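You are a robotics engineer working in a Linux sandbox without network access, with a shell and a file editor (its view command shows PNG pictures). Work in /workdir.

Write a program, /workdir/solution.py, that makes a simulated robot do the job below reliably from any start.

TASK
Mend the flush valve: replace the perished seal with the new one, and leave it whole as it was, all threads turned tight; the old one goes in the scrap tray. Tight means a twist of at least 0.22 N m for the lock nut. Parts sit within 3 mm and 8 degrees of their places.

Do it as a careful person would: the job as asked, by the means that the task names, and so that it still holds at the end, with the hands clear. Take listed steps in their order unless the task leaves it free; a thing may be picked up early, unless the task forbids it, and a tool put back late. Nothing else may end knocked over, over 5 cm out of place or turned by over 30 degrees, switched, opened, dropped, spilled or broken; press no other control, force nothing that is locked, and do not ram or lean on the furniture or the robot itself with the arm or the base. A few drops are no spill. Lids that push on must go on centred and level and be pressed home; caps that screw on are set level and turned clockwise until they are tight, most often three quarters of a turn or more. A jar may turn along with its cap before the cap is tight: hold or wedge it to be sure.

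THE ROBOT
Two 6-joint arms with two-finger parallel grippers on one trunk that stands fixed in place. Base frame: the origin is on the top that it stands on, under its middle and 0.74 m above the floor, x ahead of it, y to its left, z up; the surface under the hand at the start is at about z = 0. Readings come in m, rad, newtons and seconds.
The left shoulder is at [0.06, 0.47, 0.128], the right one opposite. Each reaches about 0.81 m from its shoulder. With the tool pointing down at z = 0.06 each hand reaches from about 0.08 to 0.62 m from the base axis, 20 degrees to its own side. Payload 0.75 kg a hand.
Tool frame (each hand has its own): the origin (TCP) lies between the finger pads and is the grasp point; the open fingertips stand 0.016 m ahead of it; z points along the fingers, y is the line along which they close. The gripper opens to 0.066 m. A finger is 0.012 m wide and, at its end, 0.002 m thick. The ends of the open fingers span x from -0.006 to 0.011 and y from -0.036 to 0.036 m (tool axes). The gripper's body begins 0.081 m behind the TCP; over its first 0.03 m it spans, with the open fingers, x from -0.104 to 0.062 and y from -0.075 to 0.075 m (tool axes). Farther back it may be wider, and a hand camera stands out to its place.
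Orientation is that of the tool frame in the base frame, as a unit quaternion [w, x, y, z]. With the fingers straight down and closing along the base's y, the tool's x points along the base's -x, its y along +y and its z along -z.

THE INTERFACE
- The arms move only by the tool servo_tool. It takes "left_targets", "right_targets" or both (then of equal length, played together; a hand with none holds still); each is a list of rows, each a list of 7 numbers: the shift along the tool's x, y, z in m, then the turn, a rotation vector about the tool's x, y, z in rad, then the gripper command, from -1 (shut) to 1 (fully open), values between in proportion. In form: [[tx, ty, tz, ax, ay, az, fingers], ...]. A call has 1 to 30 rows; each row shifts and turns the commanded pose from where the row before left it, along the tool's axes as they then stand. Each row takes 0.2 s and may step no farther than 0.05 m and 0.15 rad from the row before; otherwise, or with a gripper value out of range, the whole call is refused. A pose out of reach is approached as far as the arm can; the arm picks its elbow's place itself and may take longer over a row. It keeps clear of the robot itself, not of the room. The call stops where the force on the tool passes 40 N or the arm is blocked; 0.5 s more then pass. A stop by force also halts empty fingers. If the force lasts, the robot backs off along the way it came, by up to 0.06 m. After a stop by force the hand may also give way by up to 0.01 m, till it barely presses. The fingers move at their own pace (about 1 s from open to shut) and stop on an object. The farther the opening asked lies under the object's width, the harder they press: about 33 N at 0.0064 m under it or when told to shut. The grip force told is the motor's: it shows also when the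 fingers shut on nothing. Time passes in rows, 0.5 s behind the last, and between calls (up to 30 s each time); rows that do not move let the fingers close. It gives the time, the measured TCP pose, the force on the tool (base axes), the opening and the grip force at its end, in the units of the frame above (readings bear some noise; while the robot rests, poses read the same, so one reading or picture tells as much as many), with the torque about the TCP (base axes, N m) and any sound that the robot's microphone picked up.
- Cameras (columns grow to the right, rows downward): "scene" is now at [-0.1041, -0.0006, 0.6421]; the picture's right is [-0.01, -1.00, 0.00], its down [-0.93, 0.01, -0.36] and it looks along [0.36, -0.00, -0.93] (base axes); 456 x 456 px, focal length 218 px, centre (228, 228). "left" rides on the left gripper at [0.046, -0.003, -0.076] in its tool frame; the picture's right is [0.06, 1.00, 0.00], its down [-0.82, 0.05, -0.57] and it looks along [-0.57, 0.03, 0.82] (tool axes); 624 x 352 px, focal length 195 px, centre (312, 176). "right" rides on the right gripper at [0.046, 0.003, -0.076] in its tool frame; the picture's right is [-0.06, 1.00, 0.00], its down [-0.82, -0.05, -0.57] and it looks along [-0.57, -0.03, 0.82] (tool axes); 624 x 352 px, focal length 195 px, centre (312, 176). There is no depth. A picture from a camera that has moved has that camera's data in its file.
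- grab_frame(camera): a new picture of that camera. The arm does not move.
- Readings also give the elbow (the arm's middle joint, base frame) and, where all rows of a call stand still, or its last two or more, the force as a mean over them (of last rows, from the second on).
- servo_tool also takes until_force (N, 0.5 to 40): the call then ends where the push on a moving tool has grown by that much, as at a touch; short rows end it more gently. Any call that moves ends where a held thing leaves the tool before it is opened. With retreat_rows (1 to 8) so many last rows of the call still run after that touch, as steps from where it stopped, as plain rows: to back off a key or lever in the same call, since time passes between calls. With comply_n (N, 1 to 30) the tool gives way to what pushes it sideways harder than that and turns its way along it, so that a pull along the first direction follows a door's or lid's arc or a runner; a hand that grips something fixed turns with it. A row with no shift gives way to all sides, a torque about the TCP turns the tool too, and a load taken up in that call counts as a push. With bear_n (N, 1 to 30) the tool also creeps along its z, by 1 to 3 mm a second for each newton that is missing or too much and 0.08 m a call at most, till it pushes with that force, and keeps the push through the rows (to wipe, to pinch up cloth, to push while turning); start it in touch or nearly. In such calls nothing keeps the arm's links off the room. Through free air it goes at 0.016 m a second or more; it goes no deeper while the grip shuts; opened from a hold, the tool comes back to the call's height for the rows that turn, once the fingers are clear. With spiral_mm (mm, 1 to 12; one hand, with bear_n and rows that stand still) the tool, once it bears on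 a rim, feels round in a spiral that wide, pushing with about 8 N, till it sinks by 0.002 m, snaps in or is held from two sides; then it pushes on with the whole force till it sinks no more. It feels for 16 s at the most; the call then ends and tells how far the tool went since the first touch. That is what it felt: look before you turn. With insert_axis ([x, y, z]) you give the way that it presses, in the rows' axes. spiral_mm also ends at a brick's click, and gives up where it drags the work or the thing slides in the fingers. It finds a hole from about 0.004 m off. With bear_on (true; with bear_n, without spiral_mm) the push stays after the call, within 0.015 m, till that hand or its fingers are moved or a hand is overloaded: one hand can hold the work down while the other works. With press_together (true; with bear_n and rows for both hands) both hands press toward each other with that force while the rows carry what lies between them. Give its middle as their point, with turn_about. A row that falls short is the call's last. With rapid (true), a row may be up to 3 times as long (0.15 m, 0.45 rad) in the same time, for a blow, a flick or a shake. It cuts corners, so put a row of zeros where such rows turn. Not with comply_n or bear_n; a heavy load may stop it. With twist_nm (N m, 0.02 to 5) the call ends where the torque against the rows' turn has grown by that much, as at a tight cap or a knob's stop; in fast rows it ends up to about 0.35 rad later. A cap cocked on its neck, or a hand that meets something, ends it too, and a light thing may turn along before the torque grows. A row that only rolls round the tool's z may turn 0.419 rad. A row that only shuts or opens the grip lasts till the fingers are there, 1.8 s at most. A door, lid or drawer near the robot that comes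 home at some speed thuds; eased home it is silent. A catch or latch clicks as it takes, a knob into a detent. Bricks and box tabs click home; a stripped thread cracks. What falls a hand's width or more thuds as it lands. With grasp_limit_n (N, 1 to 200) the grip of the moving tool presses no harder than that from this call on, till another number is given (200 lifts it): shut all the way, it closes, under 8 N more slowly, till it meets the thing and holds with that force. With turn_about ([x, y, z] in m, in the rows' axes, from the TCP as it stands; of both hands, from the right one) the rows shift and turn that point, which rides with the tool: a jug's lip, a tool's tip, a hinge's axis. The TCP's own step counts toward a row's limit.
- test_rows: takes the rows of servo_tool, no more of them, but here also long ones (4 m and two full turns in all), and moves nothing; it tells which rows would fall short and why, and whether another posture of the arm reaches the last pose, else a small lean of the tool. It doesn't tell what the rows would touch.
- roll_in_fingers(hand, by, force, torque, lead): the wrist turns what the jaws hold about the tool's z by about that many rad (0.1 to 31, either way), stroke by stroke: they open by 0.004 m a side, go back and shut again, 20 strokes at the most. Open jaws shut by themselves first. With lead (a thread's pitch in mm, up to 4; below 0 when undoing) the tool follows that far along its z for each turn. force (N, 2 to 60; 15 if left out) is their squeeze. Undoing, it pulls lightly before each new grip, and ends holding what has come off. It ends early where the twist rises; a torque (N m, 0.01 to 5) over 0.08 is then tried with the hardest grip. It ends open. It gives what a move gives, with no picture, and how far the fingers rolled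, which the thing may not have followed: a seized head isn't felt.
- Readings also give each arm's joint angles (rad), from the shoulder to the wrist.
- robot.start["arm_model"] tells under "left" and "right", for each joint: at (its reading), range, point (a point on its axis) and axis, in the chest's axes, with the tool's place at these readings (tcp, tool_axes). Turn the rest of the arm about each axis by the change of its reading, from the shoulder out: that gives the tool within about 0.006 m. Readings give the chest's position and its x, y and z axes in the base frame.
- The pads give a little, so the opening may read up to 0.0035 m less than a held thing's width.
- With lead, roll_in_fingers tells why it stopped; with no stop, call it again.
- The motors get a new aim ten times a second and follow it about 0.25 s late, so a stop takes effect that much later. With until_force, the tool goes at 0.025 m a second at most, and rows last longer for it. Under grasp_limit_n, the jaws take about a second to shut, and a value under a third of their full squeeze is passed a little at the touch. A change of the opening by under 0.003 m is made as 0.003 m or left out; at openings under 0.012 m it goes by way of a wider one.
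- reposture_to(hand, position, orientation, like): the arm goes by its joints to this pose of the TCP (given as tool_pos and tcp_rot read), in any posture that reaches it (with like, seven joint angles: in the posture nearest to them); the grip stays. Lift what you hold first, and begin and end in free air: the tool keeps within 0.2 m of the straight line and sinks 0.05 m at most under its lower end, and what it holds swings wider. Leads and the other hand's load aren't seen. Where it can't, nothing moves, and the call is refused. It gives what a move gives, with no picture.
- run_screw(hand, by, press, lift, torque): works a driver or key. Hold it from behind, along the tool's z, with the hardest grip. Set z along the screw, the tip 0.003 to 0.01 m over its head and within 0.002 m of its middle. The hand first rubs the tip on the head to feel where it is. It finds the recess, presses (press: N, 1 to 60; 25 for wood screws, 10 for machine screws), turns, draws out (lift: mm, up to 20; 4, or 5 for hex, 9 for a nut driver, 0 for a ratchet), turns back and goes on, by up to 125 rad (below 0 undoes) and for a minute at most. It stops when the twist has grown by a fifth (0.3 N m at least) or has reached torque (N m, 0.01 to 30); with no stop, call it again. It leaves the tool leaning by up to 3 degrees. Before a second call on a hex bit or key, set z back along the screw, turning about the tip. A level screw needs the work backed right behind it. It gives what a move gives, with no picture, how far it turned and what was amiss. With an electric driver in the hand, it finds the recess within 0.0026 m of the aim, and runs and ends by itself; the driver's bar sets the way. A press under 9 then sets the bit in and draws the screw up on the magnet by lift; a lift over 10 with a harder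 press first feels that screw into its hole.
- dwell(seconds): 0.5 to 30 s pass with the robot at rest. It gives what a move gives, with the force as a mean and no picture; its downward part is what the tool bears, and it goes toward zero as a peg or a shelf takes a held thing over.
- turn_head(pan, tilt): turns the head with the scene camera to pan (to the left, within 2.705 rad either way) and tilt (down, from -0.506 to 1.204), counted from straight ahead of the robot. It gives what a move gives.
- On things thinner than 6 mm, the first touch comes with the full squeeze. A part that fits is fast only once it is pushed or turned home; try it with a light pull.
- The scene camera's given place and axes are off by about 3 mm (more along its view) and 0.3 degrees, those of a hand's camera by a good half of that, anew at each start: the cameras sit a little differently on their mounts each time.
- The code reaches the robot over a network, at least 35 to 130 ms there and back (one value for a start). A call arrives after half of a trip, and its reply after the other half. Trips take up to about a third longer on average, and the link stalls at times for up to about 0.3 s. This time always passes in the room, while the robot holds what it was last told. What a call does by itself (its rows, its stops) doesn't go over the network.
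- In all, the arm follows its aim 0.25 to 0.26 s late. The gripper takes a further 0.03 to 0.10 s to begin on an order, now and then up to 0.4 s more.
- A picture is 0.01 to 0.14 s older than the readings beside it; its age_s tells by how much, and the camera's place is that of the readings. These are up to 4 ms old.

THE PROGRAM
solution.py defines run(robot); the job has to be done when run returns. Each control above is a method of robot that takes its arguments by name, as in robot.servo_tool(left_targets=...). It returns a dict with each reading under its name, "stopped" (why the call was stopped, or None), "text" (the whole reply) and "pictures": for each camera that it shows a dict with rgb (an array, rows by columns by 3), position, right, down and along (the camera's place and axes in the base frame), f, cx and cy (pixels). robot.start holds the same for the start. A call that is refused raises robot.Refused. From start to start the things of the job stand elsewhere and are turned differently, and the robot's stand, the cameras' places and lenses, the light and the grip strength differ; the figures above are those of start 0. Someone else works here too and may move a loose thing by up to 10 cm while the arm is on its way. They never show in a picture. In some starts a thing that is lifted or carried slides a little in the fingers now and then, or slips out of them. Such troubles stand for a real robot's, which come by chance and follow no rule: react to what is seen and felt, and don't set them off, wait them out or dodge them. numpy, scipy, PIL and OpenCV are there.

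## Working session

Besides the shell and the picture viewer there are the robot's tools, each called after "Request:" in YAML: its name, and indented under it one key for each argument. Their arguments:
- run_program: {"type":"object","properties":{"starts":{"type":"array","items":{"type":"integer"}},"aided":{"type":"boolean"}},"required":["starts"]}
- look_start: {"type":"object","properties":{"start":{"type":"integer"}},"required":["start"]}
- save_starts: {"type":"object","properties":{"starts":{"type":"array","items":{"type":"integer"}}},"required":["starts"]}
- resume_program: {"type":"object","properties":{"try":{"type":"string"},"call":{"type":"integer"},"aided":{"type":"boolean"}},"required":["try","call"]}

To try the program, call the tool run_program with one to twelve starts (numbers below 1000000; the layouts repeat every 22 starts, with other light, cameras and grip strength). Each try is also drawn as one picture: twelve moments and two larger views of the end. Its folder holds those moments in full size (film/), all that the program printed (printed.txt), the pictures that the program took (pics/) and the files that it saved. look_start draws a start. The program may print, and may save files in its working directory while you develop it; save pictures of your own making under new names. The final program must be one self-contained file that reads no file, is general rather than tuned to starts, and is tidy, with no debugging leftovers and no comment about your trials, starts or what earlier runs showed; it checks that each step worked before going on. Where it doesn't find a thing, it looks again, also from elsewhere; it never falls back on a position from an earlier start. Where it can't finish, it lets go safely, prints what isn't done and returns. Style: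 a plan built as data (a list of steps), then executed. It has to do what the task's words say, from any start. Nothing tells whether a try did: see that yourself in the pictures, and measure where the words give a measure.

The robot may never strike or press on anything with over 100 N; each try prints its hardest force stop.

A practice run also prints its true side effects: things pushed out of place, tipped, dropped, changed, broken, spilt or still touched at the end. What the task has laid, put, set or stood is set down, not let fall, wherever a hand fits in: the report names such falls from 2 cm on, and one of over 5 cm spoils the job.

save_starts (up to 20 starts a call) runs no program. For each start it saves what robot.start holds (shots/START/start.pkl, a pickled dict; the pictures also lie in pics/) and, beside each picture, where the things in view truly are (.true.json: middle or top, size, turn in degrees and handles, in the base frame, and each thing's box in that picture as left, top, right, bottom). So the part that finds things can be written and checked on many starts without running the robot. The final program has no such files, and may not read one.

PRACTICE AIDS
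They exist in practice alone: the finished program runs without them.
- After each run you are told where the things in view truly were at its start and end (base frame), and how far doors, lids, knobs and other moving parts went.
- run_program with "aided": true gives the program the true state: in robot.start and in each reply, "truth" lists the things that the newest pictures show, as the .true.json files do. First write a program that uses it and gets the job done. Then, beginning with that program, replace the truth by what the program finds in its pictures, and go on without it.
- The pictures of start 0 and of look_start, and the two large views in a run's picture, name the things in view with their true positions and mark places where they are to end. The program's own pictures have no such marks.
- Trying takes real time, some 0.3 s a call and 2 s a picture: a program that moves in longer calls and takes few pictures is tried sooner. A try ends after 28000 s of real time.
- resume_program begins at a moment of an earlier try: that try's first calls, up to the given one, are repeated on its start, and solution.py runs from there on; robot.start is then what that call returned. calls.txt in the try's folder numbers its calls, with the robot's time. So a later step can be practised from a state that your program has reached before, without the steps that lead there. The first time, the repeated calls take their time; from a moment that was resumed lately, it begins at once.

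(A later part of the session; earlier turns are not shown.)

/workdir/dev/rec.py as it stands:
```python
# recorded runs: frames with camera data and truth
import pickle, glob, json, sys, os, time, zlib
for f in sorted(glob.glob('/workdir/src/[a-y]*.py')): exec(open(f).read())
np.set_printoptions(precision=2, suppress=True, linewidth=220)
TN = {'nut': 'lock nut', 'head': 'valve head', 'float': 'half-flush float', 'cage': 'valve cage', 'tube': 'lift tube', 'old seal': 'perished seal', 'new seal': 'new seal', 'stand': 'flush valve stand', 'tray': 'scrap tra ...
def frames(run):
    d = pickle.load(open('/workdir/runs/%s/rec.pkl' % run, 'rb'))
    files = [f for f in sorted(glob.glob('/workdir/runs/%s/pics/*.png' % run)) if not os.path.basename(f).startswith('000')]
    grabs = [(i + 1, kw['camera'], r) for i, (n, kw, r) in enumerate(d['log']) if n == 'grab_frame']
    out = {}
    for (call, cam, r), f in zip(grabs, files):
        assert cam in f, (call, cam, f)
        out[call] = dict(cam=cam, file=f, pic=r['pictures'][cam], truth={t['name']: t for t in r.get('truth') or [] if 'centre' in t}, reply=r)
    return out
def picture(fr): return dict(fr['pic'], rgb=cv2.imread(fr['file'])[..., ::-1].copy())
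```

```bash
cd /workdir && cat src/g_bench* src/z_dev*
```

```text
# ---------------------------------------------------------------- the things on the table

SETTLED = spread(0.0015, 0.0002, 0.002, 3 * DEG)
SHIFTED = spread(0.005, 0.0002, 0.002, 8 * DEG)
TUMBLED = spread(0.005, 0.005, 4 * DEG, 4 * DEG)
ARM_BASES = [(x, y, radius, top) for x, y, _ in SHOULDERS.values() for radius, top in ((0.105, 0.02), (0.06, 0.16))]
LOW_THINGS = (0.0, 0.0, 9.0, 0.028)


class Bench:
    """Where the things are. `built` has the height of each part that is on the stand's rod,
    `room` the bare table around each cell at the start, and `peg` the place the new seal was taken from.
    """

    def __init__(self, belief):
        self.belief, self.anchors, self.play, self.room, self.peg = belief, {}, {}, None, None
        self.built = {name: PARTS[name].seat for name in ('old seal', 'tube', 'cage', 'float', 'head', 'nut')}

    def pose(self, name):
        if name in self.built:
            return self.pose('stand') @ Pose(self.built[name] * UP) + np.r_[self.play.get(name, (0, 0)), 0]
        return self.anchors[name].nudged(self.belief[name])

    def lay(self, name, pose, doubt):
        self.forget(name)
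        self.anchors[name] = pose
        self.belief.reset(name, doubt)

    def forget(self, name):
        for record in (self.built, self.anchors, self.play):
            record.pop(name, None)

    def stack(self, name):
        return [(SHAPES[name], 0.0)] + [(SHAPES[part], z) for part, z in self.built.items() if name == 'stand']

    def screens(self, name, height):
        """The rest of the valve, as it may hide a part that is at this height on the rod."""
        return [(Screen(shape.drums / MM), z - height) for shape, z in self.stack('stand') if shape is not SHAPES[name]]

    def sight(self, arm, view, name):
        """Measures a thing in a view from the hand. False if it isn't about where it is believed to be."""
        for moved in (False, True):
            if moved:
                self.belief.loosen(name, SHIFTED)
            guess = self.pose(name)
            slopes = {name: np.eye(6), **arm.slopes(guess.p)}
            prior = self.belief.doubt(slopes) + carried(arm.JITTER, guess.p - arm.tool().p)
            fit = Fit(view, self.stack(name), guess, prior)
            if moved or fit.overall < 0.85:
                fit = wide_fit(view, self.stack(name), guess, prior)
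            if fit.overall > (0.65 if moved else 0.72) and fit.surprise < (60 if moved and fit.overall > 0.85 else 30):
                self.belief.learn(slopes, prior, fit)
                view.camera = arm.camera()
                if name == 'stand':
                    self.play = dict(zip(self.built, fit.shifts[1:]))
                return True
        return False

    def fit_on_rod(self, view, name):
        """The fit of a part near the height where it is believed to be, if the view shows it there."""
        shape = SHAPES[name]
        fit = Fit(view, [(shape, 0.0), *self.screens(name, self.built[name])], self.pose(name),
                  spread(shape.play + 0.0003, 0.002, 0.006, 0.05))
        return fit if fit.overall > 0.65 and fit.surprise < 50 and tinted(view, name, fit.pose) else None

    def gauge(self, view, name):
        """Measures how high a part is on the rod. False if the view doesn't show it there."""
        fit = self.fit_on_rod(view, name)
        if fit:
            self.built[name] = max(self.built[name] + fit.delta[2], PARTS[name].seat)
        return fit is not None

    def search_rod(self, view, name):
        """Believes a part to be on the rod if the valve's outline fits better with it, at some height, than without."""
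        def evidence():
            fit = Fit(view, self.stack('stand'), self.pose('stand'), spread(0.001, 0.001, 0.003, 0.01))
            return fit.count * (fit.overall - 0.67)

        self.forget(name)
        without, finds, part = evidence(), [], PARTS[name]
        for height in np.arange(part.seat, part.gates[0] + 0.001, 0.003):
            self.built[name] = height
            if self.gauge(view, name) and evidence() > without:
                finds.append((evidence() + 15 * self.home(name), self.built[name]))
        self.forget(name)
        if finds:
            self.built[name] = max(finds)[1]

    @staticmethod
    def ways_to_stand(view, name, area):
        """Guesses (pose, covariance, merit) for the stand or the tray, wherever the view shows its colour."""
        steps = (-0.02, 0.0, 0.02) if name == 'stand' else (0.0,)
        for place in patches(view, name, 0.06, 0.014, area)[:2]:
            for x, y, yaw in product(steps, steps, np.arange(-90, 90, 22.5) * DEG):
                yield upright(place + (x, y, 0), yaw), spread(0.008, 0.004, 0.015, 12 * DEG), 0.0

    def ways_to_lie(self, view, name, area):
        """The same for a part, which may also lean, lie on its side or be upside down, and be on the stand's plate."""
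        shape = SHAPES[name]
        (radius, _, top), (neck, _, end) = shape.drums[[0, -1]]
        ways = [(0.0, 1, 0.015), (0.3, 6, 0.1), (0.7, 8, 0.1)]
        ways += [(np.pi / 2 + np.arctan2(radius - neck, end - top), 12, 0.05)] * int(end > 0.01)
        ways += [(np.pi, 1, 0.015)] * (name in ('head', 'cage'))
        beyond = (abs(self.pose('stand').inverse().carry(CELLS)[..., :2]) - PLATE * MM).max(-1)
        levels = [(0.0, area & (beyond > 0.008 - 0.3 * end), 0.0), (PLATE_TOP, area & (beyond < 0.005), 0.0)]
        if name == 'new seal':
            levels += [(PEG_SHOULDER, area, 0.25) if self.peg is None else
                       (PEG_SHOULDER, area & (distances(self.peg) < 0.03), 0.0)]
        for (level, there, merit), (lean, headings, play) in product(levels, ways):
            middle = shape.rested(level * UP, turn([lean, 0, 0])).carry((end / 2 if headings > 1 else top) * UP)
            prior = spread(max(0.008, 0.2 * end * np.sin(lean)), 0.003, play, 0.18)
            for place, k in product(patches(view, name, radius, middle[2], there)[:4], range(headings)):
                guess = shape.rested(place + level * UP, turn(lean * toward(2 * np.pi * k / headings)))
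                yield guess, carried(prior, -end / 2 * guess.R[:, 2]), merit - 0.1 * (lean > 0)

    def area(self, name):
        """Where a thing can be: a part of the valve only on what was bare table, or by the stand or in the tray."""
        if name in ('stand', 'tray', 'new seal'):
            return np.ones(CELLS.shape[:2], bool)
        return (self.room > 0) | (distances(self.pose('stand').p) < 0.2) | (distances(self.pose('tray').p) < 0.09)

    def search(self, view, name, area=True):
        """Looks for a thing all over a view, and believes it to be where it fits best."""
        for other in self.anchors.keys() - {name}:
            for shape, z in self.stack(other):
                view.cover(self.pose(other) @ Pose(z * UP), shape.hulls())
        ways = self.ways_to_lie if name in PARTS else self.ways_to_stand
        finds = []
        for guess, prior, merit in ways(view, name, area & self.area(name)):
            fit = Fit(view, self.stack(name), guess, prior)
            overlap = likeness(view, name, fit.pose) if name in PARTS and fit.overall > 0.7 else 0.0
            if fit.overall > 0.7 and (overlap > 0.35 or name not in PARTS):
                merit += overlap + (fit.overall + fit.sharpness) / 2 + 0.12 * np.log(fit.count) - 0.005 * fit.surprise
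                finds.append((merit, guess, fit.pose))
                self.debug = max(getattr(self, 'debug', ()), (merit, fit.overall, fit.sharpness, overlap, fit.count))
        if not finds:
            return False
        _, guess, pose = max(finds, key=lambda find: find[0])
        if name == 'new seal' and guess.p[2] > PEG_SHOULDER - 0.001:
            self.peg = None
        if guess.lean() > 0:
            self.lay(name, pose, TUMBLED)
        else:
            yaw = self.pose(name).yaw() if name in PARTS and name in self.anchors else pose.yaw()
            self.lay(name, upright(flat(pose.p) + guess.p[2] * UP, yaw), SHIFTED)
        return True

    def home(self, name):
        return name in self.built and self.built[name] < PARTS[name].seat + 0.0025

    def ground(self, name):
        """The height of the wide, level surface under a part, which the fingertips have to stay above."""
        lowest = self.pose(name).carry(np.vstack(SHAPES[name].hulls()))[:, 2].min()
        return PLATE_TOP if abs(lowest - PLATE_TOP) < 0.005 else 0.0

    def in_tray(self, name):
        if name not in self.anchors:
            return False
        pose = self.pose('tray').inverse() @ self.pose(name)
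        return (abs(pose.p) < (0.045, 0.03, 0.01)).all()

    def posts(self, without=()):
        """Upright cylinders (x, y, radius, top) that enclose the round things and fence the square ones."""
        posts = ARM_BASES + ([] if self.peg is None else [(*self.peg[:2], 0.03, 0.036)])
        for name in [*self.anchors, *self.built]:
            if name in without or (name in self.built and ('stand' in without or 'stand' not in self.anchors)):
                continue
            pose = self.pose(name)
            for r, low, high in SHAPES[name].drums:
                for x, y, z in pose.carry(np.outer((low, high), UP)):
                    posts.append((x, y, r, z + r * np.sin(pose.lean()) + 0.002))
            for start, end in SHAPES[name].lines:
                posts += [(x, y, 0.004, z + 0.002) for x, y, z in pose.carry(np.linspace(start, end, 10))]
        return posts

    def free_spots(self, cost, room):
        """Bare places of the table with this much room, those whose cells cost least first."""
        cost = np.where(self.room < room, np.inf, cost - 0.6 * np.minimum(self.room, 0.09))
        for x, y, r, _ in self.posts():
            cost[distances((x, y)) < r + room] = np.inf
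        while np.isfinite(cost.min()):
            spot = CELLS[np.unravel_index(cost.argmin(), cost.shape)]
            cost[distances(spot) < 0.03] = np.inf
            yield spot


def clearance(balls, posts):
    posts = np.array(posts)
    aside = np.linalg.norm(balls[:, None, :2] - posts[:, :2], axis=2) - posts[:, 2]
    above = balls[:, None, 2] - posts[:, 3]
    return (np.hypot(np.maximum(aside, 0), np.maximum(above, 0)) - balls[:, 3:]).min()


# ================================================================ development harness (not part of the final program)
import sys, pickle, time, base64, zlib, traceback
np.set_printoptions(precision=1, suppress=True, linewidth=250)
TN = {'nut': 'lock nut', 'head': 'valve head', 'float': 'half-flush float', 'cage': 'valve cage', 'tube': 'lift tube', 'old seal': 'perished seal', 'new seal': 'new seal', 'stand': 'flush valve stand', 'tray': 'scrap tray'}
class Recorder:
    def __init__(s, robot, first=0):
        s.robot, s.start, s.n, s.log, s.last, s.truth = robot, robot.start, first, [], robot.start, {}
        s.Refused = robot.Refused
    def __getattr__(s, name):
        f = getattr(s.robot, name)
        def call(**kw):
            s.n += 1; r = f(**kw); s.last = r
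            s.log.append((name, kw, {k: ({c: {a: b for a, b in p.items() if a != 'rgb'} for c, p in v.items()} if k == 'pictures' else v) for k, v in r.items()}))
            if name == 'grab_frame' and r.get('truth'): s.truth = {t['name']: t for t in r['truth'] if 'centre' in t}
            if r.get('stopped'): say('STOPPED', r['stopped'])
            for h in ('left', 'right'):
                if name == 'servo_tool' and h + '_targets' in kw and r[h + '_grip_force'] < 15 and .033 * (kw[h + '_targets'][-1][6] + 1) < r[h + '_grip_width'] - .006: say('EASED', h, r[h + '_grip_width'], r[h + '_grip_force'])
            for l in r.get('text', '').split('\n'):
                if 'sound' in l or 'hear' in l or 'microphone' in l: say('SOUND', l)
            return r
        return call
REC = None; SNAPS = {}
_print = print
def print(*a):
    if not globals().get('OFFLINE'):
        with open('log.txt', 'a') as f: _print(*a, file=f)
    if globals().get('OFFLINE') or not str(a[0]).startswith('['): _print(*a)
def say(*a): print('[%d %.0fs]' % (REC.n, REC.last.get('time_s', -1)), *a)
def truth(name):
    t = REC.truth.get(TN[name])
    return '' if t is None else 'T(%d %d %d y%d t%d)' % (*(np.array(t['centre'][:2]) * 1e3).round(), round(t['foot_top_z'][0] * 1e3), t['yaw'], t['tilt'])
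LASTFIT = []
_fit = Fit.__init__
def _f(s, *a):
    _fit(s, *a); LASTFIT.append(s); del LASTFIT[:-4]
Fit.__init__ = _f
_wide = wide_fit
def wide_fit(*a): f = _wide(*a); LASTFIT.append(f); say('  wide'); return f
def fs(f=None): f = f or LASTFIT[-1]; return 'ov%.2f sh%.2f su%.0f n%d' % (f.overall, f.sharpness, f.surprise, f.debug[0].count if hasattr(f, 'debug') else 0)
def ps(p): return '%s y%.0f t%.1f' % (p.p * 1e3, p.yaw() / DEG, p.lean() / DEG)
def hook(cls, name, after, before=None):
    f = getattr(cls, name)
    def g(s, *a, **k):
        b = before(s, *a, **k) if before else None
        r = f(s, *a, **k); after(s, r, b, *a, **k); return r
    setattr(cls, name, g)
hook(Bench, 'sight', lambda s, r, b, arm, view, name: say('  sight', name, r, fs(), 'moved', (s.pose(name).p - arm.tool().p - b) * 1e3, ps(s.pose(name)), truth(name)), lambda s, arm, view, name: s.pose(name).p - arm.tool().p)
hook(Bench, 'search_rod', lambda s, r, b, view, name: say('  search_rod', name, s.built.get(name), truth(name)))
hook(Bench, 'gauge', lambda s, r, b, view, name: sys._getframe(2).f_code.co_name == 'search_rod' or say('  gauge', name, r, fs(), 'z %.1f -> %.1f' % (b * 1e3, s.built[name] * 1e3), truth(name)), lambda s, view, name: s.built[name])
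hook(Bench, 'search', lambda s, r, b, view, name, *a: say('  search', name, r, ps(s.pose(name)) + ' m%.2f ov%.2f sh%.2f li%.2f n%d' % s.__dict__.pop('debug') if r else '', truth(name)))
hook(Arm, 'measure_load', lambda s, r, b, view, stack: say('  load', s.held, fs(s.debug), 'grip', s.grip().p * 1e3, s.grip().R[:2, 2] / DEG, ps(s.load()), truth(s.held)))
hook(Arm, 'settle', lambda s, r, b, goal, tip=(0, 0, 0), within=0: say('  settle', REC.n - b[0], 'calls', b[1], '->', (s.tool().carry(np.array(tip)) - goal.carry(np.array(tip))) * 1e3, 'lean', s.tool().minus(goal)[3:] * 1e3), lambda s, goal, tip=(0, 0, 0), within=0: (REC.n, (s.tool().carry(np.array(tip)) - goal.carry(np.array(tip))) * 1e3))
hook(Arm, 'take', lambda s, r, b, name, pose, tilt=0, hardest=0: say('  take', name, 'tilt %.0f' % (tilt / DEG), 'w', s.width, 'gf', s.squeeze, 'F', s.force, 'T', s.torque * 100))
hook(Arm, 'move', lambda s, r, b, *poses, **k: say('  move%s' % ('*' if k.get('touching') else ''), poses[-1].p * 1e3, 'miss', (s.tool().p - poses[-1].p) * 1e3, 'F', s.force, 'foot %.1f' % (s.load().p[2] * 1e3) if s.held else ''))
hook(Arm, 'roll', lambda s, r, b, angle, **k: say('  roll %.3f' % angle, k, 'got %.3f' % (s.roll_angle() - b), 'F', s.force, 'T', s.torque * 100, 'w', s.width) if s.held else None, lambda s, *a, **k: s.roll_angle())
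hook(Arm, 'find_mount', lambda s, r, b: say('mount', s.hand, fs(), s.camera_seat.p * 1e3))
def freeze(o):
    if isinstance(o, (Pose, Belief, Bench, Arm, Chain, _Job)): return ('OBJ', type(o).__name__, {k: freeze(v) for k, v in o.__dict__.items() if k not in ('robot', 'arms', 'debug') and not (k == 'belief' and not isinstance(o, Bench))})
    if isinstance(o, dict): return {k: freeze(v) for k, v in o.items()}
    if isinstance(o, np.ndarray) and o.size > 20000: return o.astype(np.float16)
    return o
def thaw(o):
    if isinstance(o, tuple) and len(o) == 3 and isinstance(o[0], str) and o[0] == 'OBJ':
        x = object.__new__(globals()[o[1]]); x.__dict__.update({k: thaw(v) for k, v in o[2].items()}); return x
    if isinstance(o, dict): return {k: thaw(v) for k, v in o.items()}
    if isinstance(o, np.ndarray) and o.dtype == np.float16: return o.astype(np.float32)
    return o
def dump():
    if not globals().get('OFFLINE'): pickle.dump(dict(log=REC.log, snaps=SNAPS, start=REC.start), open('rec.pkl', 'wb'))
_carry_out, _run, _Job = carry_out, run, Job
def carry_out(job, step):
    index = FULL.index(step)
    SNAPS.setdefault(index, (REC.n, zlib.compress(pickle.dumps(freeze(job))))); dump()
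    say('STEP', index, step.aim, 'real %.0f' % (time.time() - T0), 'offsets', job.bench.belief['right', 'offset'] * 1e3)
    if globals().get('BEFORE'): BEFORE(job, index)
    return _carry_out(job, step)
_recover = Job.recover
def _rec(job, name):
    key = 100 + len([k for k in SNAPS if k >= 100]); SNAPS[key] = (REC.n, zlib.compress(pickle.dumps(freeze(job)))); dump()
    say('RECOVER', name, 'snapshot', key); return _recover(job, name)
Job.recover = _rec
FULL = list(PLAN)
def run(robot):
    global REC, T0, Job
    T0 = time.time(); resume = globals().get('RESUME'); first = 0
    REC = Recorder(robot, resume[1] if resume else 0)
    if resume:
        first = resume[0]; job = thaw(pickle.loads(zlib.decompress(base64.b64decode(resume[2])))); job.robot = REC; job.arms = job.right, job.left
        for a in job.arms: a.robot, a.belief = REC, job.bench.belief; job.__dict__.setdefault('tilts_tried', set())
        Job = lambda r: job
    PLAN[:] = FULL[first:globals().get('LAST', 99)]
    try:
        if resume and resume[3]:
            try: job.recover(PLAN[0].thing)
            except Trouble as t: say('TROUBLE', t)
        _run(REC)
    except Exception: print(traceback.format_exc())
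    finally:
        PLAN[:] = FULL; Job = _Job; say('END real %.0f' % (time.time() - T0)); dump()
if globals().get('JOINTLOG'):
    hook(Arm, 'follow', lambda s, r, b, goals, touching=False, **k: say('     follow travel', (goals[-1] - b[0]) * 1e3, 'miss', (s.q - goals[-1]) * 1e3, 'aimed', (s.aim - goals[-1]) * 1e3, 'middle', b[1] * 1e3), lambda s, *a, **k: (s.q, s.middle))
```

```bash
cd /workdir && sed -n 1,330p src/h_job*
```

```text
# ---------------------------------------------------------------- the job

SLANT = 42 * DEG        # at this tilt the hand's body passes the rod while the fingers carry a seal along it
SQUAT_TILTS = np.array([0, -25, 25, -50, 42, -130]) * DEG           # for taking a part that has fallen,
TALL_TILTS = np.array([0, -25, 25, -50, 42, -70, -90, -110]) * DEG  # the last one from below
SWING = 2.9             # how far the hand rolls to either side
FLAT = 30 * DEG         # from one flat of the nut to the next
TIGHT = 0.22            # N m
WRIST_FRICTION = 0.15   # N m of the torque reading, at the most
ABOVE_ROD = ROD_TOP + 0.022
PECKS = [0.00055 * np.sqrt(k) * toward(2.4 * k) for k in range(18)]  # an even spiral


class Job:
    def __init__(self, robot):
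        self.robot = robot
        belief = Belief()
        self.bench = Bench(belief)
        self.right, self.left = self.arms = Arm(robot, 'right', belief), Arm(robot, 'left', belief)
        self.tilts_tried = set()

    # ---- getting about

    def other(self, arm):
        return self.left if arm is self.right else self.right

    @staticmethod
    def raised_clear(arm, pose, q, posts):
        """A pose and its joint angles, raised till the arm clears the posts and drawn in where it can't reach."""
        for _ in range(90):
            with suppress(Trouble):
                angles = arm.chain.inverse(pose, q)
                if angles[2] > 0.3:
                    if clearance(arm.balls(angles, arm.width), posts) >= 0.018:
                        return pose, angles
                    pose, q = pose + 0.005 * UP, angles
                    continue
            pose = pose + -0.005 * toward(arm.chain.radial(pose.p))
        raise Trouble('the %s hand finds no way' % arm.hand)

    def travel(self, arm, goal):
        """Takes the hand to a pose on a low way that clears everything, leaving and arriving vertically."""
        start, last = arm.tool(), arm.chain.posture(goal)
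        if norm(flat(goal.p - start.p)) < 0.012 and norm(goal.minus(start)[3:]) < 0.1:
            arm.move(goal)
            return
        posts = self.bench.posts() + [LOW_THINGS]
        count = int(max(norm(flat(goal.p - start.p)) / 0.025, norm(last - arm.q) / 0.15)) + 1
        way, q = [], arm.q
        for share in np.linspace(0, 1, count + 1):
            place = flat(start.p + share * (goal.p - start.p)) + min(start.p[2], goal.p[2]) * UP
            between = arm.chain.forward(arm.q + share * (last - arm.q))[0]
            pose = Pose(place, turn((arm.chain.radial(place) - arm.chain.radial(between.p)) * UP) @ between.R)
            pose, q = self.raised_clear(arm, pose, q, posts)
            way.append(pose)
        floor = np.array([pose.p[2] for pose in way])
        floor[[0, -1]] = np.maximum(floor[[0, -1]], (start.p[2], goal.p[2]))
        apart = abs(np.arange(count + 1)[:, None] - np.arange(count + 1))
        heights = (floor - 0.04 * np.maximum(apart - 1, 0)).max(1)
        way = [Pose(flat(pose.p) + z * UP, pose.R) for pose, z in zip(way, heights)]
        way[0], way[-1] = Pose(way[0].p, start.R), Pose(way[-1].p, goal.R)
        if arm.move(*way, goal, pace=0.03 if arm.held else 0.04):
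            raise Trouble('the %s hand met something on its way' % arm.hand)

    def withdraw(self, arm):
        place = arm.chain.points[0] * (1, 0.9, 0) + (0.24, 0, 0.32)
        if norm(arm.tool().p - place) > 0.12:
            self.travel(arm, Pose(place, hand_axes(arm.chain.radial(place))))

    def rise(self, arm, height):
        tool = arm.tool()
        if tool.p[2] < height - 0.005:
            arm.move(Pose(flat(tool.p) + height * UP, tool.R))

    def stance(self, arm, pose_for, heading, without, turns=range(-180, 180, 15), ample=0.03):
        """The heading near this one at which the arm has most room for a pose, and that room."""
        posts, best = self.bench.posts(without) + [MAST], (-np.inf, None, None)
        for extra in sorted(np.array(turns) * DEG, key=abs):
            if ample - 0.006 * abs(extra) <= best[0]:
                break
            pose = pose_for(heading + extra)
            if headroom(pose) < 0.006:
                continue
            try:
                q = arm.chain.posture(pose)
                arm.chain.posture(pose + 0.06 * UP)
            except Trouble:
                continue
            room = clearance(arm.balls(q, OPEN), posts)
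            merit = min(room, ample) - 0.006 * abs(extra)
            if merit > best[0]:
                best = merit, heading + extra, room
        if best[1] is None:
            raise Trouble('the %s hand cannot get there' % arm.hand)
        return best[1:]

    # ---- finding

    def scene(self, pan=0.0):
        self.robot.turn_head(pan=pan, tilt=1.2)
        picture = self.robot.grab_frame(camera='scene')['pictures']['scene']
        return View(picture, camera_pose(picture))

    def look(self, arm):
        threaded = arm.held and self.on_rod(arm)
        return arm.look(self.bench.screens(arm.held, arm.load().p[2]) if threaded else ())

    def look_from(self, arm, place, tilt=0.0):
        heading, room = self.stance(arm, lambda h: Pose(place, hand_axes(h, tilt)), arm.chain.radial(place), ())
        if room < 0.012:
            raise Trouble('there is no room for the %s hand' % arm.hand)
        self.withdraw(self.other(arm))
        self.travel(arm, Pose(place, hand_axes(heading, tilt)))
        return self.look(arm)

    def views_over(self, place, heights, tilt=0.0):
        """Views down on a place from the hand that is nearer, from those heights that it can get to."""
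        arm = self.right if norm(flat(place) - SHOULDERS['right']) < 0.56 else self.left
        for height in heights:
            with suppress(Trouble):
                yield self.look_from(arm, flat(place) + height * UP, tilt)

    def outlooks(self, last):
        """Pairs of a view and an area: around the place where a thing last was, then all over the table."""
        for view in self.views_over(last, [0.24]) if last is not None else ():
            yield view, distances(last) < 0.16
        for pan in (0.0, -0.6, 0.6):
            for arm in self.arms:
                self.withdraw(arm)
            yield self.scene(pan), True
        for place in ((0.3, -0.35), (0.15, -0.27), (0.26, -0.15), (0.02, -0.25), (0.28, 0.2)):
            for view in self.views_over(place, [0.26], 0.3):
                yield view, True

    def examine(self, name):
        """Looks down on a part from nearby to see how it lies."""
        height = PARTS[name].height
        place = self.bench.pose(name).carry(height / 2 * UP)
        return any(self.bench.search(view, name, distances(place) < 0.12)
                   for view in self.views_over(place, (0.07 + height, 0.13 + height, 0.24)))

    def seek(self, name):
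        bench = self.bench
        last = bench.pose(name).p if name in bench.anchors else {**self.right.lost, **self.left.lost}.get(name)
        for view, area in self.outlooks(last if name in PARTS else None):
            if bench.search(view, name, area) and (name not in PARTS or self.examine(name)):
                return
        if name in PARTS:
            bench.forget(name)
        raise Trouble('the %s was not found' % name)

    def approach(self, arm, name, pose_for):
        """Takes the hand to a pose near a thing and sees it from there, wherever it has got to."""
        for _ in range(6):
            if name not in self.bench.anchors:
                self.seek(name)
            self.withdraw(self.other(arm))
            self.travel(arm, pose_for())
            view = self.look(arm)
            if self.bench.sight(arm, view, name):
                if norm(pose_for().p - arm.tool().p) < 0.012:
                    return view
            elif not self.bench.search(view, name):
                self.seek(name)
        raise Trouble('the %s could not be made out' % name)

    def check(self, arm, name):
        view = self.look(arm)
        if not self.bench.sight(arm, view, name):
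            raise Trouble('the %s is not where it was' % name)
        return view

    def look_down_rod(self):
        arm = self.right

        def pose_for():
            top = self.bench.pose('stand').carry((ROD_TOP + 0.045) * UP)
            heading, _ = self.stance(arm, lambda h: Pose(top, hand_axes(h)), arm.chain.radial(top), ['stand'])
            return Pose(top, hand_axes(heading))

        return self.approach(arm, 'stand', pose_for)

    # ---- picking and putting

    def grasp(self, name, heading, tilt):
        """The tool's pose for taking a part where it lies, tilted this far from the part's axis."""
        pose, part = self.bench.pose(name), PARTS[name]
        axes = pose.tipping() @ hand_axes(heading, tilt)
        if tilt:
            waist = pose.carry(part.waist * UP)
            low = waist[2] - self.bench.ground(name) < 0.011
            return Pose(waist - axes @ ((0.0005, 0, 0.0125) if low else (0.003, 0, 0.008)), axes)
        return Pose(pose.carry(part.grip * UP) - axes[:, 0] * (0.005 if part.height < 0.01 else 0), axes)

    def choose_grasp(self, arm, name, wanted, shunned):
        """Heading and tilt for taking a part: the tilt that is wanted, unless the way it lies forbids it."""
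        pose, on_rod = self.bench.pose(name), name in self.bench.built
        askance = pose.lean() > 0.13
        fingertips, floor = both_fingers(FINGERTIP, OPEN) * MM, self.bench.ground(name) - 0.0035
        others = sorted(TALL_TILTS if PARTS[name].height > 0.05 else SQUAT_TILTS, key=shunned.__contains__)
        choices = []
        for tilt in [wanted] * (not askance) + others * (not on_rod):
            heading = bearing(pose.R[:, 2]) if askance else arm.chain.radial(pose.p) - (np.pi / 2 if tilt else 0)
            turns = [a for a in range(-180, 180, 15) if not askance or abs(np.sin(a * DEG) * np.sin(pose.lean())) < 0.4
                     and self.grasp(name, heading + a * DEG, tilt).carry(fingertips)[:, 2].min() > floor]
            beyond = 0.06 * (on_rod and not tilt)
            with suppress(Trouble):
                heading, room = self.stance(arm, lambda h: self.grasp(name, h, tilt) + beyond * toward(h), heading,
                                            ['stand' if on_rod else name], turns)
                choices.append((room, heading, tilt))
                if room > 0.003:
                    break
        if not choices or max(choices)[0] < -0.008:
            raise Trouble('the %s hand cannot get at the %s' % (arm.hand, name))
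        return max(choices)[1:]

    def reach_for(self, arm, name, wanted=0.0):
        """Brings the open fingers round a part. Returns the tilt that the hand has to it."""
        bench, on_rod, shunned = self.bench, name in self.bench.built, set(self.tilts_tried)
        thing = 'stand' if on_rod else name
        heading = tilt = None

        def hover():
            nonlocal heading, tilt
            heading, tilt = self.choose_grasp(arm, name, wanted, shunned)
            self.tilts_tried.add(tilt)
            grasp = self.grasp(name, heading, tilt)
            return grasp + max(0.045, (ROD_TOP + 0.042 - grasp.p[2]) * on_rod) * UP

        arm.opening = min(PARTS[name].width + 0.03, OPEN)
        self.approach(arm, thing, hover)
        for height in (0.15, 0.08, 0.02) if on_rod and tilt else (0.025,):
            if self.grasp(name, heading, tilt).p[2] + height < arm.tool().p[2]:
                arm.move(self.grasp(name, heading, tilt) + height * UP, pace=0.02)
                self.check(arm, thing)
        goal = self.grasp(name, heading, tilt)
        if arm.move(goal, pace=0.012) or arm.blocked(goal):
            raise Trouble('the fingers do not get round the %s' % name)
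        if bench.pose(name).carry(PARTS[name].waist * UP)[2] < bench.ground(name) + 0.0055 and 'seal' in name:
            arm.press(max(arm.tool().p[2] - goal.p[2] - 0.0005, 0.0015))
        else:
            self.check(arm, thing)
            arm.settle(self.grasp(name, heading, tilt), within=0.0008)
        return tilt

    def seize(self, arm, name, wanted=0.0):
        if arm.held != name:
            tilt = self.reach_for(arm, name, wanted)
            arm.take(name, self.bench.pose(name), tilt)

    def pick(self, arm, name, tilt=0.0):
        """Takes a part at this tilt and lifts it. One that can only be taken otherwise is stood in the open first."""
        for _ in range(4):
            self.seize(arm, name, tilt)
            if arm.tilt == tilt:
                self.lift(arm)
                return
            self.park(arm)
        raise Trouble('the %s cannot be taken' % name)

    def lift(self, arm):
        """Lifts the held part clear of what it sat on."""
        bench, name, start = self.bench, arm.held, arm.load().p
        bench.forget(name)
        self.tilts_tried.clear()
        if not self.on_rod(arm):
            if name == 'new seal' and abs(start[2] - PEG_SHOULDER) < 0.005:
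                bench.peg = start
            arm.move(arm.tool() + 0.03 * UP, pace=0.01)
            self.look(arm)
            return
        bench.belief.loosen('stand', SETTLED * 0.2)
        for stride in [0.02] + [0.04 if arm.tilt else 0.2] * 7:
            height = min(arm.load().p[2] + stride, ABOVE_ROD)
            arm.move(self.over_rod(arm, height), pace=0.006 if arm.tilt else 0.01)
            if arm.load().p[2] < height - 0.006:
                arm.relax()
                raise Trouble('the %s sticks on the rod' % name)
            view = self.look(arm)
            if arm.load().p[2] > ABOVE_ROD - 0.008:
                return
            if arm.tilt:
                bench.sight(arm, view, 'stand')
        raise Trouble('the %s does not come off the rod' % name)

    def on_rod(self, arm):
        foot = arm.load().p
        return norm(flat(foot - self.bench.pose('stand').p)) < 0.012 and foot[2] < ABOVE_ROD - 0.008

    def over_rod(self, arm, height, aside=0.0):
        """The tool's pose, turned as it is, that has the held part's foot on the rod's axis."""
        return arm.tool() + (self.bench.pose('stand').carry(height * UP) + aside - arm.load().p)

    @staticmethod
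    def carrying(arm, foot, heading):
        """The tool's pose that has the held part's foot here, and rights the part if it leans a little."""
        axes, grip = hand_axes(heading, arm.tilt), arm.grip()
        if arm.tilt < -100 * DEG:   # held from below, it goes on its side to be taken anew
            axes = hand_axes(heading, arm.tilt + np.pi / 2)
            return Pose(foot + PARTS[arm.held].width / 2 * UP - axes @ grip.p, axes)
        righting = np.cross(axes @ grip.R[:, 2], UP)
        limit = 3 * DEG if arm.tilt and PARTS[arm.held].height < 0.01 else 8 * DEG
        axes = turn(righting / max(norm(righting) / limit, 1)) @ axes
        return Pose(foot - axes @ grip.p, axes)

    def put(self, arm, foot, heading):
        """Stands the held part on a level surface and sees that it stays there."""
        name = arm.held
        self.travel(arm, self.carrying(arm, foot, heading) + 0.022 * UP)
        self.look(arm)
        goal = self.carrying(arm, foot, heading)
        rim = arm.grip().carry(arc(SHAPES[name].drums[0, 0], 0.0)[0])
        lowest = goal.carry(np.vstack([rim, both_fingers(FINGERTIP, arm.width) * MM]))[:, 2].min()
        goal = goal + max(foot[2] - lowest, 0) * UP
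        arm.move(goal + 0.004 * UP, pace=0.01)
        arm.move(goal + -0.0015 * UP, pace=0.003, touching=True)
        if arm.tool().p[2] > goal.p[2] + 0.010:
            self.bench.room[distances(foot) < 0.04] /= 10
            raise Trouble('something is in the way of the %s' % name)
        load = arm.load()
        if load.lean() < 1:
            self.bench.lay(name, upright(flat(load.p) + foot[2] * UP, load.yaw()), spread(0.003, 0.0003, 0.003, 0))
        else:
            self.bench.lay(name, load, TUMBLED)
        arm.let_go()
        arm.move(arm.tool() + 0.035 * UP, pace=0.015)
        self.check(arm, name)
```

```bash
cd /workdir && sed -n 331,660p src/h_job*
```

```text
    def put_aside(self, arm, cost, room):
        """Puts the held part on the bare spot of least cost where there is room for the hand."""
        for spot in self.bench.free_spots(cost, room):
            try:
                heading, spare = self.stance(arm, lambda h: self.carrying(arm, spot, h),
                                             arm.chain.radial(spot) - (np.pi / 2 if arm.tilt > 0 else 0), ())
            except Trouble:
                continue
            if spare > 0.015:
                self.put(arm, spot, heading)
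                return
        raise Trouble('there is no room for the %s' % arm.held)

    def park(self, arm):
        """Lifts the held part and puts it down on the arm's side of the stand, well within its reach."""
        self.lift(arm)
        stand, shoulder = self.bench.pose('stand').p, SHOULDERS[arm.hand]
        awkward = np.maximum(abs(distances(shoulder) - 0.335) - 0.095, 0)
        aside = (CELLS[..., 1] - stand[1]) * np.sign(shoulder[1])
        suits = (awkward < 0.06) & (distances(stand) > 0.2) & (aside > 0.13) & (CELLS[..., 0] > 0.12)
        cost = np.where(suits, distances(stand) + 2 * awkward, np.inf)
        self.put_aside(arm, cost, SHAPES[arm.held].drums[0, 0] + 0.035)

    # ---- working along the rod

    def thread_on(self, arm):
        """Slides the held part down the rod as far as it goes, feeling for the way in where it catches."""
        name, part = arm.held, PARTS[arm.held]

        def above(heading, aside):
            foot = self.bench.pose('stand').carry(ABOVE_ROD * UP)
            return self.carrying(arm, foot + aside * toward(heading), heading)

        def get_past(gate):
            arm.move(self.over_rod(arm, gate + 0.005, offset), pace=0.01)
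            self.look(arm)
            foot = self.bench.pose('stand').carry((gate + 0.004) * UP) + offset
            arm.settle(self.carrying(arm, foot, heading), arm.grip().p)
            self.peck(arm, gate, offset)

        heading = self.heading_at_rod(arm, lambda h: above(h, 0.06))
        self.approach(arm, 'stand', lambda: above(heading, 0.075 if arm.tilt else 0.06 if name == 'cage' else 0.045))
        if arm.askew():
            raise Trouble('the %s has shifted in the fingers' % name)
        arm.move(above(heading, 0.0), pace=0.02)
        offset = np.r_[self.bench.play.get('tube', (0, 0)), 0] if name in ('cage', 'float') else np.zeros(3)
        for gate in part.gates:
            get_past(gate)
        while name != 'nut' and arm.load().p[2] > part.seat + 0.0025:
            height = max(arm.load().p[2] - 0.035, part.seat - 0.002)
            arm.move(self.over_rod(arm, height, offset), pace=0.0045, touching=True, until_force=22)
            if arm.load().p[2] > height + 0.0045:
                self.look(arm)
                if arm.load().p[2] > max(height + 0.0045, part.seat + 0.0025):
                    get_past(arm.load().p[2])
        self.bench.belief.loosen('stand', SETTLED * 0.2)

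    def peck(self, arm, gate, offset):
        """Dips the held part at one spot after another till its foot gets below this height."""
        drift, dip = np.zeros(3), 0.006 if arm.held == 'new seal' else 0.0075
        middle = self.over_rod(arm, gate - dip, offset)
        for spot in PECKS:
            low = middle + (spot - drift)
            arm.move(low + (dip + 0.003) * UP, low, pace=0.004, touching=True)
            if arm.load().p[2] < gate - 0.45 * dip:
                return
            drift = (drift + flat(arm.tool().p - low.p)) / 2
        raise Trouble('the %s does not go down the rod' % arm.held)

    def heading_at_rod(self, arm, pose_for):
        """The heading for putting the held part on, which for a vertical hand turns it as it was on the stand."""
        stand = self.bench.pose('stand')
        if arm.tilt:
            foot = stand.carry(PARTS[arm.held].seat * UP)
            across = arm.chain.radial(stand.p) - np.pi / 2
            return self.stance(arm, lambda h: self.carrying(arm, foot, h), across, ['stand'])[0]
        restoring = stand.yaw() - (Pose(R=hand_axes(0.0)) @ arm.grip()).yaw()
        return self.stance(arm, pose_for, restoring, ['stand'], range(-180, 180, 60), ample=0.008)[0]

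    # ---- turning the nut

    def grip_nut(self, roll, ahead=0.0):
        """Takes the nut anew with the hand rolled to this angle, `ahead` of the axis of rolling."""
        arm, bench = self.right, self.bench
        if arm.held:
            arm.relax()
            arm.let_go()
        arm.roll(roll - arm.roll_angle())
        if not bench.gauge(self.check(arm, 'stand'), 'nut'):
            raise Trouble('the nut is not on the rod')
        heading = arm.tool().yaw() + np.pi
        arm.settle(self.grasp('nut', heading, 0.0) + ahead * toward(heading), (0, 0, 0.011))
        arm.take('nut', bench.pose('nut'), hardest=True)

    def turn_nut(self, angle, **options):
        """Turns the held nut; above zero is down the thread. Returns why it was stopped, if it was."""
        arm = self.right
        before = arm.roll_angle()
        self.bench.belief.loosen('stand', SETTLED)
        stopped = arm.roll(angle, **options)
        self.bench.built['nut'] -= (arm.roll_angle() - before) / (2 * np.pi) * PITCH
        return stopped

    def turns_lightly(self):
        self.turn_nut(-0.3)
        return abs(self.right.twist()) < WRIST_FRICTION + 0.08

    def break_free(self):
        """Short strokes, each from a fresh grip, till the nut turns lightly and the stand stays."""
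        arm, bench, depth = self.right, self.bench, 0.0015
        for count in range(10):
            self.grip_nut(SWING - 0.3 * count, ahead=0.002)
            yaw = bench.pose('stand').yaw()
            arm.press(depth)
            light = self.turns_lightly() and self.turns_lightly()
            self.check(arm, 'stand')
            turned = wrap(bench.pose('stand').yaw() - yaw)
            if turned > 0.12:
                self.turn_nut(turned, pace=0.06)
                depth = min(depth + 0.004, 0.012)
            arm.relax()
            if light and turned <= 0.12:
                return
        raise Trouble('the nut does not come loose')

    def comes_off(self):
        arm = self.right
        for _ in range(2):
            height = arm.tool().p[2]
            arm.press(-0.003)
            if arm.tool().p[2] < height + 0.0012 or arm.force[2] < -9.5:
                arm.relax()
                return False
        return True

    # ---- the actions of the plan

    def survey(self, name):
        for arm in self.arms:
            self.withdraw(arm)
        view = self.scene()
        if self.bench.room is None:
            self.bench.room = elbow_room(view)
        if not self.bench.search(view, name):
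            self.seek(name)

    def unscrew(self, name):
        arm, bench = self.right, self.bench
        if name not in bench.built:
            return
        self.reach_for(arm, name)
        fallen_back = bench.built[name] > PARTS[name].seat + 0.0065
        if not fallen_back:
            self.break_free()
        for _ in range(14):
            self.grip_nut(SWING)
            if fallen_back and self.comes_off():
                return
            self.turn_nut(-SWING - arm.roll_angle())
            if bench.built[name] > PARTS[name].seat + 0.006 and self.comes_off():
                return
        raise Trouble('the nut does not come off')

    def take_off(self, name):
        for _ in range(4):
            self.seize(self.right, name)
            self.park(self.right)
            if self.bench.pose(name).lean() < 1:
                return
        raise Trouble('the %s cannot be stood up' % name)

    def bring(self, name, taker, reach):
        """Has the other hand lay a part where both can take it, unless it lies within this reach."""
        bench, giver = self.bench, self.other(taker)
        if name not in (*bench.built, *bench.anchors, giver.held, taker.held):
            self.seek(name)
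        if taker.held or name in bench.anchors and norm(flat(bench.pose(name).p) - SHOULDERS[taker.hand]) < reach:
            return
        self.pick(giver, name, giver.tilt if giver.held else SLANT * (name in bench.built))
        suits = ((distances(SHOULDERS[giver.hand]) < 0.66) & (distances(SHOULDERS[taker.hand]) < 0.555)
                 & (elbow_room(self.scene()) >= 0.06))
        self.put_aside(giver, np.where(suits, distances((0.3, 0.0)), np.inf), 0.06)

    def to_left(self, name):
        self.bring(name, self.left, 0.56)

    def to_right(self, name):
        if name not in self.bench.built:
            self.bring(name, self.right, 0.66)

    def scrap(self, name):
        """Sets a part down in the tray; one that has merely fallen in is taken up and set down again."""
        arm, bench = self.left, self.bench

        def heading():
            tray = bench.pose('tray')
            radial = arm.chain.radial(tray.p)
            return radial + wrap(2 * (tray.yaw() + np.pi / 2 - radial)) / 2

        if not bench.in_tray(name) or arm.lost.pop(name, None) is not None:
            self.pick(arm, name)
            self.approach(arm, 'tray', lambda: self.carrying(arm, bench.pose('tray').p + 0.075 * UP, heading()))
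            self.put(arm, flat(bench.pose('tray').p) + TRAY_FLOOR * UP, heading())
        self.withdraw(arm)

    def put_on(self, name):
        arm, bench = self.right, self.bench
        if bench.home(name) or name == 'nut' and name in bench.built:
            return
        self.pick(arm, name, SLANT if name == 'new seal' else 0.0)
        self.thread_on(arm)
        bench.built[name] = arm.load().p[2]
        arm.let_go()
        arm.move(arm.tool() + 0.02 * UP, pace=0.01)
        if not bench.gauge(self.check(arm, 'stand'), name) or not (name == 'nut' or bench.home(name)):
            raise Trouble('the %s is not home' % name)
        if name != 'nut':
            bench.built[name] = PARTS[name].seat

    def screw_on(self, name):
        arm, bench = self.right, self.bench
        self.reach_for(arm, name)
        for _ in range(14):
            self.grip_nut(-SWING)
            arm.press(0.0025)
            free = min((bench.built[name] - PARTS[name].seat - 0.0008) / PITCH * 2 * np.pi, SWING - arm.roll_angle())
            stopped = free > 0.4 and self.turn_nut(free, twist_nm=0.2)
            if not stopped and SWING - arm.roll_angle() > 0.1:
                stopped = self.turn_nut(SWING - arm.roll_angle(), pace=0.1, twist_nm=0.15)
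            if stopped and bench.built[name] < PARTS[name].seat + 0.0015:
                return
        raise Trouble('the nut does not run down the thread')

    def tighten(self, name):
        """Turns the nut on in small steps, by its flats, well past the twist that counts as tight."""
        arm, bench, needed, depth = self.right, self.bench, TIGHT + WRIST_FRICTION, 0.002
        for _ in range(4):
            self.grip_nut(arm.roll_angle() % FLAT, ahead=0.002)
            yaw = bench.pose('stand').yaw()
            arm.press(depth)
            twists = [0.0, 0.0]
            while len(twists) < 14 and twists[-2] < needed + 0.1:
                self.turn_nut(0.02)
                twists = sorted(twists + [arm.twist()])
            arm.relax()
            arm.let_go()
            if twists[-2] > needed and bench.home(name):
                return
            self.check(arm, 'stand')
            if wrap(yaw - bench.pose('stand').yaw()) > 0.08:
                depth += 0.004
        raise Trouble('the nut does not get tight')

    def inspect(self, name):
        view = self.look_down_rod()
        if not self.bench.gauge(view, name) or not self.bench.home(name):
            raise Trouble('the %s is not home' % name)
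        for arm in self.arms:
            self.withdraw(arm)

    # ---- when an attempt has failed

    def recover(self, name):
        """Frees the hands that hold nothing, and finds out whether the part has ended up on the rod."""
        bench = self.bench
        if self.right.held == 'nut' and self.on_rod(self.right) and self.right.load().p[2] < ROD_TOP - 0.003:
            bench.built['nut'] = self.right.load().p[2]
            self.right.let_go()
        for arm in self.arms:
            if not arm.held:
                arm.set_opening(OPEN)
                self.rise(arm, 0.13)
                continue
            self.look(arm)
            if arm.askew():
                self.park(arm)
        if name not in PARTS or name in bench.anchors or any(arm.held for arm in self.arms):
            return
        bench.forget(name)
        bench.search_rod(self.look_down_rod(), name)

    def give_up(self):
        """Sets down what the hands hold and takes them away."""
        for arm in self.arms:
            with suppress(Trouble):
                if arm.held:
                    self.park(arm)
            with suppress(Trouble):
                arm.let_go()
                self.withdraw(arm)


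Step = namedtuple('Step', 'aim thing actions')
PLAN = [
    *[Step('find the ' + name, name, [Job.survey]) for name in ('stand', 'new seal', 'tray')],
    Step('unscrew the nut and take it off', 'nut', [Job.unscrew, Job.to_right, Job.take_off]),
    *[Step('take off the ' + name, name, [Job.to_right, Job.take_off]) for name in ('head', 'float', 'cage', 'tube')],
    Step('put the old seal in the scrap tray', 'old seal', [Job.to_left, Job.scrap]),
    *[Step('put on the ' + name, name, [Job.to_right, Job.put_on])
      for name in ('new seal', 'tube', 'cage', 'float', 'head')],
    Step('screw the nut on tight', 'nut', [Job.to_right, Job.put_on, Job.screw_on, Job.tighten, Job.inspect]),
]
ATTEMPTS = 6


def carry_out(job, step):
    """Tries a step till it has worked. Every action skips what it finds done already."""
    for attempt in range(ATTEMPTS):
        try:
            if attempt:
                job.recover(step.thing)
            for action in step.actions:
                action(job, step.thing)
            return True
        except Trouble as trouble:
            print('While trying to %s: %s.' % (step.aim, trouble))
    return False


def run(robot):
    job = Job(robot)
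    for index, step in enumerate(PLAN):
        if not carry_out(job, step):
            job.give_up()
            print('Not done:', '; '.join(left.aim for left in PLAN[index:]) + '.')
            return
    print('The valve has its new seal and its nut is tight; the old seal is in the scrap tray.')
```

```bash
cd /workdir && cat dev/views.py && grep -n "gauge nut\|While\|RECOVER\|STEP" runs/024_start442/log.txt | head -80
```

```text
exec(open('/workdir/dev/rec.py').read())
def thaw(o):
    if isinstance(o, tuple) and len(o) == 3 and isinstance(o[0], str) and o[0] == 'OBJ':
        x = object.__new__(globals()[o[1]]); x.__dict__.update({k: thaw(v) for k, v in o[2].items()}); return x
    if isinstance(o, dict): return {k: thaw(v) for k, v in o.items()}
    if isinstance(o, np.ndarray) and o.dtype == np.float16: return o.astype(np.float32)
    return o
def job_at(run, call, cache={}):
    if run not in cache: cache[run] = pickle.load(open('/workdir/runs/%s/rec.pkl' % run, 'rb'))['snaps']
    n, b = max((v for v in cache[run].values() if v[0] < call), key=lambda v: v[0])
    job = thaw(pickle.loads(zlib.decompress(b))); job.arms = job.right, job.left
    for a in job.arms: a.belief = job.bench.belief
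    return job
def view_at(run, call, fr):
    job = job_at(run, call); p = picture(fr)
    if fr['cam'] == 'scene': return job, None, View(p, camera_pose(p))
    arm = getattr(job, fr['cam']); arm.held = None
    log = view_at.logs.setdefault(run, None) or pickle.load(open('/workdir/runs/%s/rec.pkl' % run, 'rb'))['log']; view_at.logs[run] = log
    arm.read(next(r for n, k, r in log[call - 1::-1] if 'left_joint angles' in r))
    class R:
        def grab_frame(s, camera): return dict(pictures={camera: p})
    arm.robot = R()
    return job, arm, arm.look()
view_at.logs = {}
def true_pose(t): return upright(np.r_[t['centre'][:2], t['foot_top_z'][0]], t['yaw'] * DEG)
3:[0 0s] STEP 0 find the stand real 2 offsets [ 0.  0. 10.  0.  0.  0.]
5:[2 -1s] STEP 1 find the new seal real 78 offsets [ 0.  0. 10.  0.  0.  0.]
7:[4 -1s] STEP 2 find the tray real 116 offsets [ 0.  0. 10.  0.  0.  0.]
9:[6 -1s] STEP 3 unscrew the nut and take it off real 122 offsets [ 0.  0. 10.  0.  0.  0.]
18:[16 -1s]   gauge nut True ov0.89 sh0.58 su1 n87 z 173.0 -> 173.0 
28:[28 -1s]   gauge nut True ov0.92 sh0.56 su1 n88 z 173.1 -> 173.0 
33:[36 -1s]   gauge nut True ov0.95 sh0.46 su0 n87 z 174.1 -> 173.8 
39:[44 -1s]   gauge nut True ov0.99 sh0.50 su0 n87 z 175.0 -> 174.9 
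44:[52 -1s]   gauge nut True ov0.97 sh0.49 su0 n87 z 176.0 -> 176.4 
49:[60 -1s]   gauge nut True ov0.97 sh0.51 su0 n87 z 177.6 -> 177.5 
54:[67 -1s]   gauge nut True ov0.90 sh0.51 su0 n88 z 178.6 -> 178.7 
60:[75 -1s]   gauge nut True ov0.93 sh0.52 su1 n87 z 179.8 -> 179.7 
69:[87 -1s]   gauge nut True ov0.94 sh0.53 su1 n87 z 180.8 -> 180.2 
84:[102 -1s] STEP 4 take off the head real 740 offsets [ -5.8  -4.7   5.1  30.3 -19.6   1.9]
103:[120 -1s] STEP 5 take off the float real 820 offsets [ -6.3  -3.2   6.4  30.2 -18.4  -3.4]
122:[139 -1s] STEP 6 take off the cage real 895 offsets [ -5.8  -1.6  10.5  27.9 -18.4   1.4]
141:[157 -1s] STEP 7 take off the tube real 980 offsets [ -5.7   0.1  10.3  27.6 -16.6  -5.4]
160:[175 -1s] STEP 8 put the old seal in the scrap tray real 1071 offsets [ -5.1   0.8  11.1  26.3 -16.5  -2.3]
217:[228 344s] STEP 9 put on the new seal real 1271 offsets [ -2.    1.4   6.8  25.9 -15.8  -1.1]
248:[257 -1s] STEP 10 put on the tube real 1368 offsets [ -1.4   0.8   6.6  25.4 -15.9   0.5]
279:[283 -1s] STEP 11 put on the cage real 1495 offsets [ -1.4   1.9   7.2  25.2 -15.8   0.1]
303:[303 -1s] STEP 12 put on the float real 1594 offsets [ -1.4   2.9   7.6  25.1 -15.9   0.6]
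328:[325 -1s] STEP 13 put on the head real 1686 offsets [ -1.2   3.7   5.7  24.7 -15.9   0.2]
351:[345 -1s] STEP 14 screw the nut on tight real 1761 offsets [ -1.2   4.6   5.   24.5 -15.7   0.3]
378:[366 -1s]   gauge nut False ov0.95 sh0.58 su1 n88 z 178.5 -> 178.5 
379:While trying to screw the nut on tight: the nut is not home.
380:[366 -1s] RECOVER nut snapshot 100
393:[379 -1s]   gauge nut True ov0.98 sh0.55 su1 n87 z 180.8 -> 180.4 
399:[386 -1s]   gauge nut True ov0.95 sh0.54 su0 n87 z 179.3 -> 179.3 
405:[393 -1s]   gauge nut True ov0.95 sh0.54 su0 n87 z 178.2 -> 178.0 
411:[400 -1s]   gauge nut True ov0.95 sh0.55 su1 n87 z 176.8 -> 177.1 
418:[409 -1s]   gauge nut False ov0.90 sh0.51 su1 n87 z 176.0 -> 176.0 
419:While trying to screw the nut on tight: the nut is not on the rod.
420:[409 -1s] RECOVER nut snapshot 101
434:[424 -1s]   gauge nut True ov0.94 sh0.52 su1 n87 z 176.9 -> 175.9 
440:[432 -1s]   gauge nut False ov0.99 sh0.53 su0 n87 z 174.8 -> 174.8 
441:While trying to screw the nut on tight: the nut is not on the rod.
442:[432 -1s] RECOVER nut snapshot 102
454:[446 -1s]   gauge nut True ov0.99 sh0.53 su0 n87 z 174.9 -> 174.3 
461:[456 -1s]   gauge nut True ov0.93 sh0.52 su0 n87 z 173.1 -> 173.2 
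468:[467 -1s]   gauge nut True ov0.91 sh0.50 su1 n87 z 172.6 -> 173.0 
484:[483 -1s]   gauge nut True ov0.91 sh0.42 su0 n87 z 173.0 -> 173.1 
```

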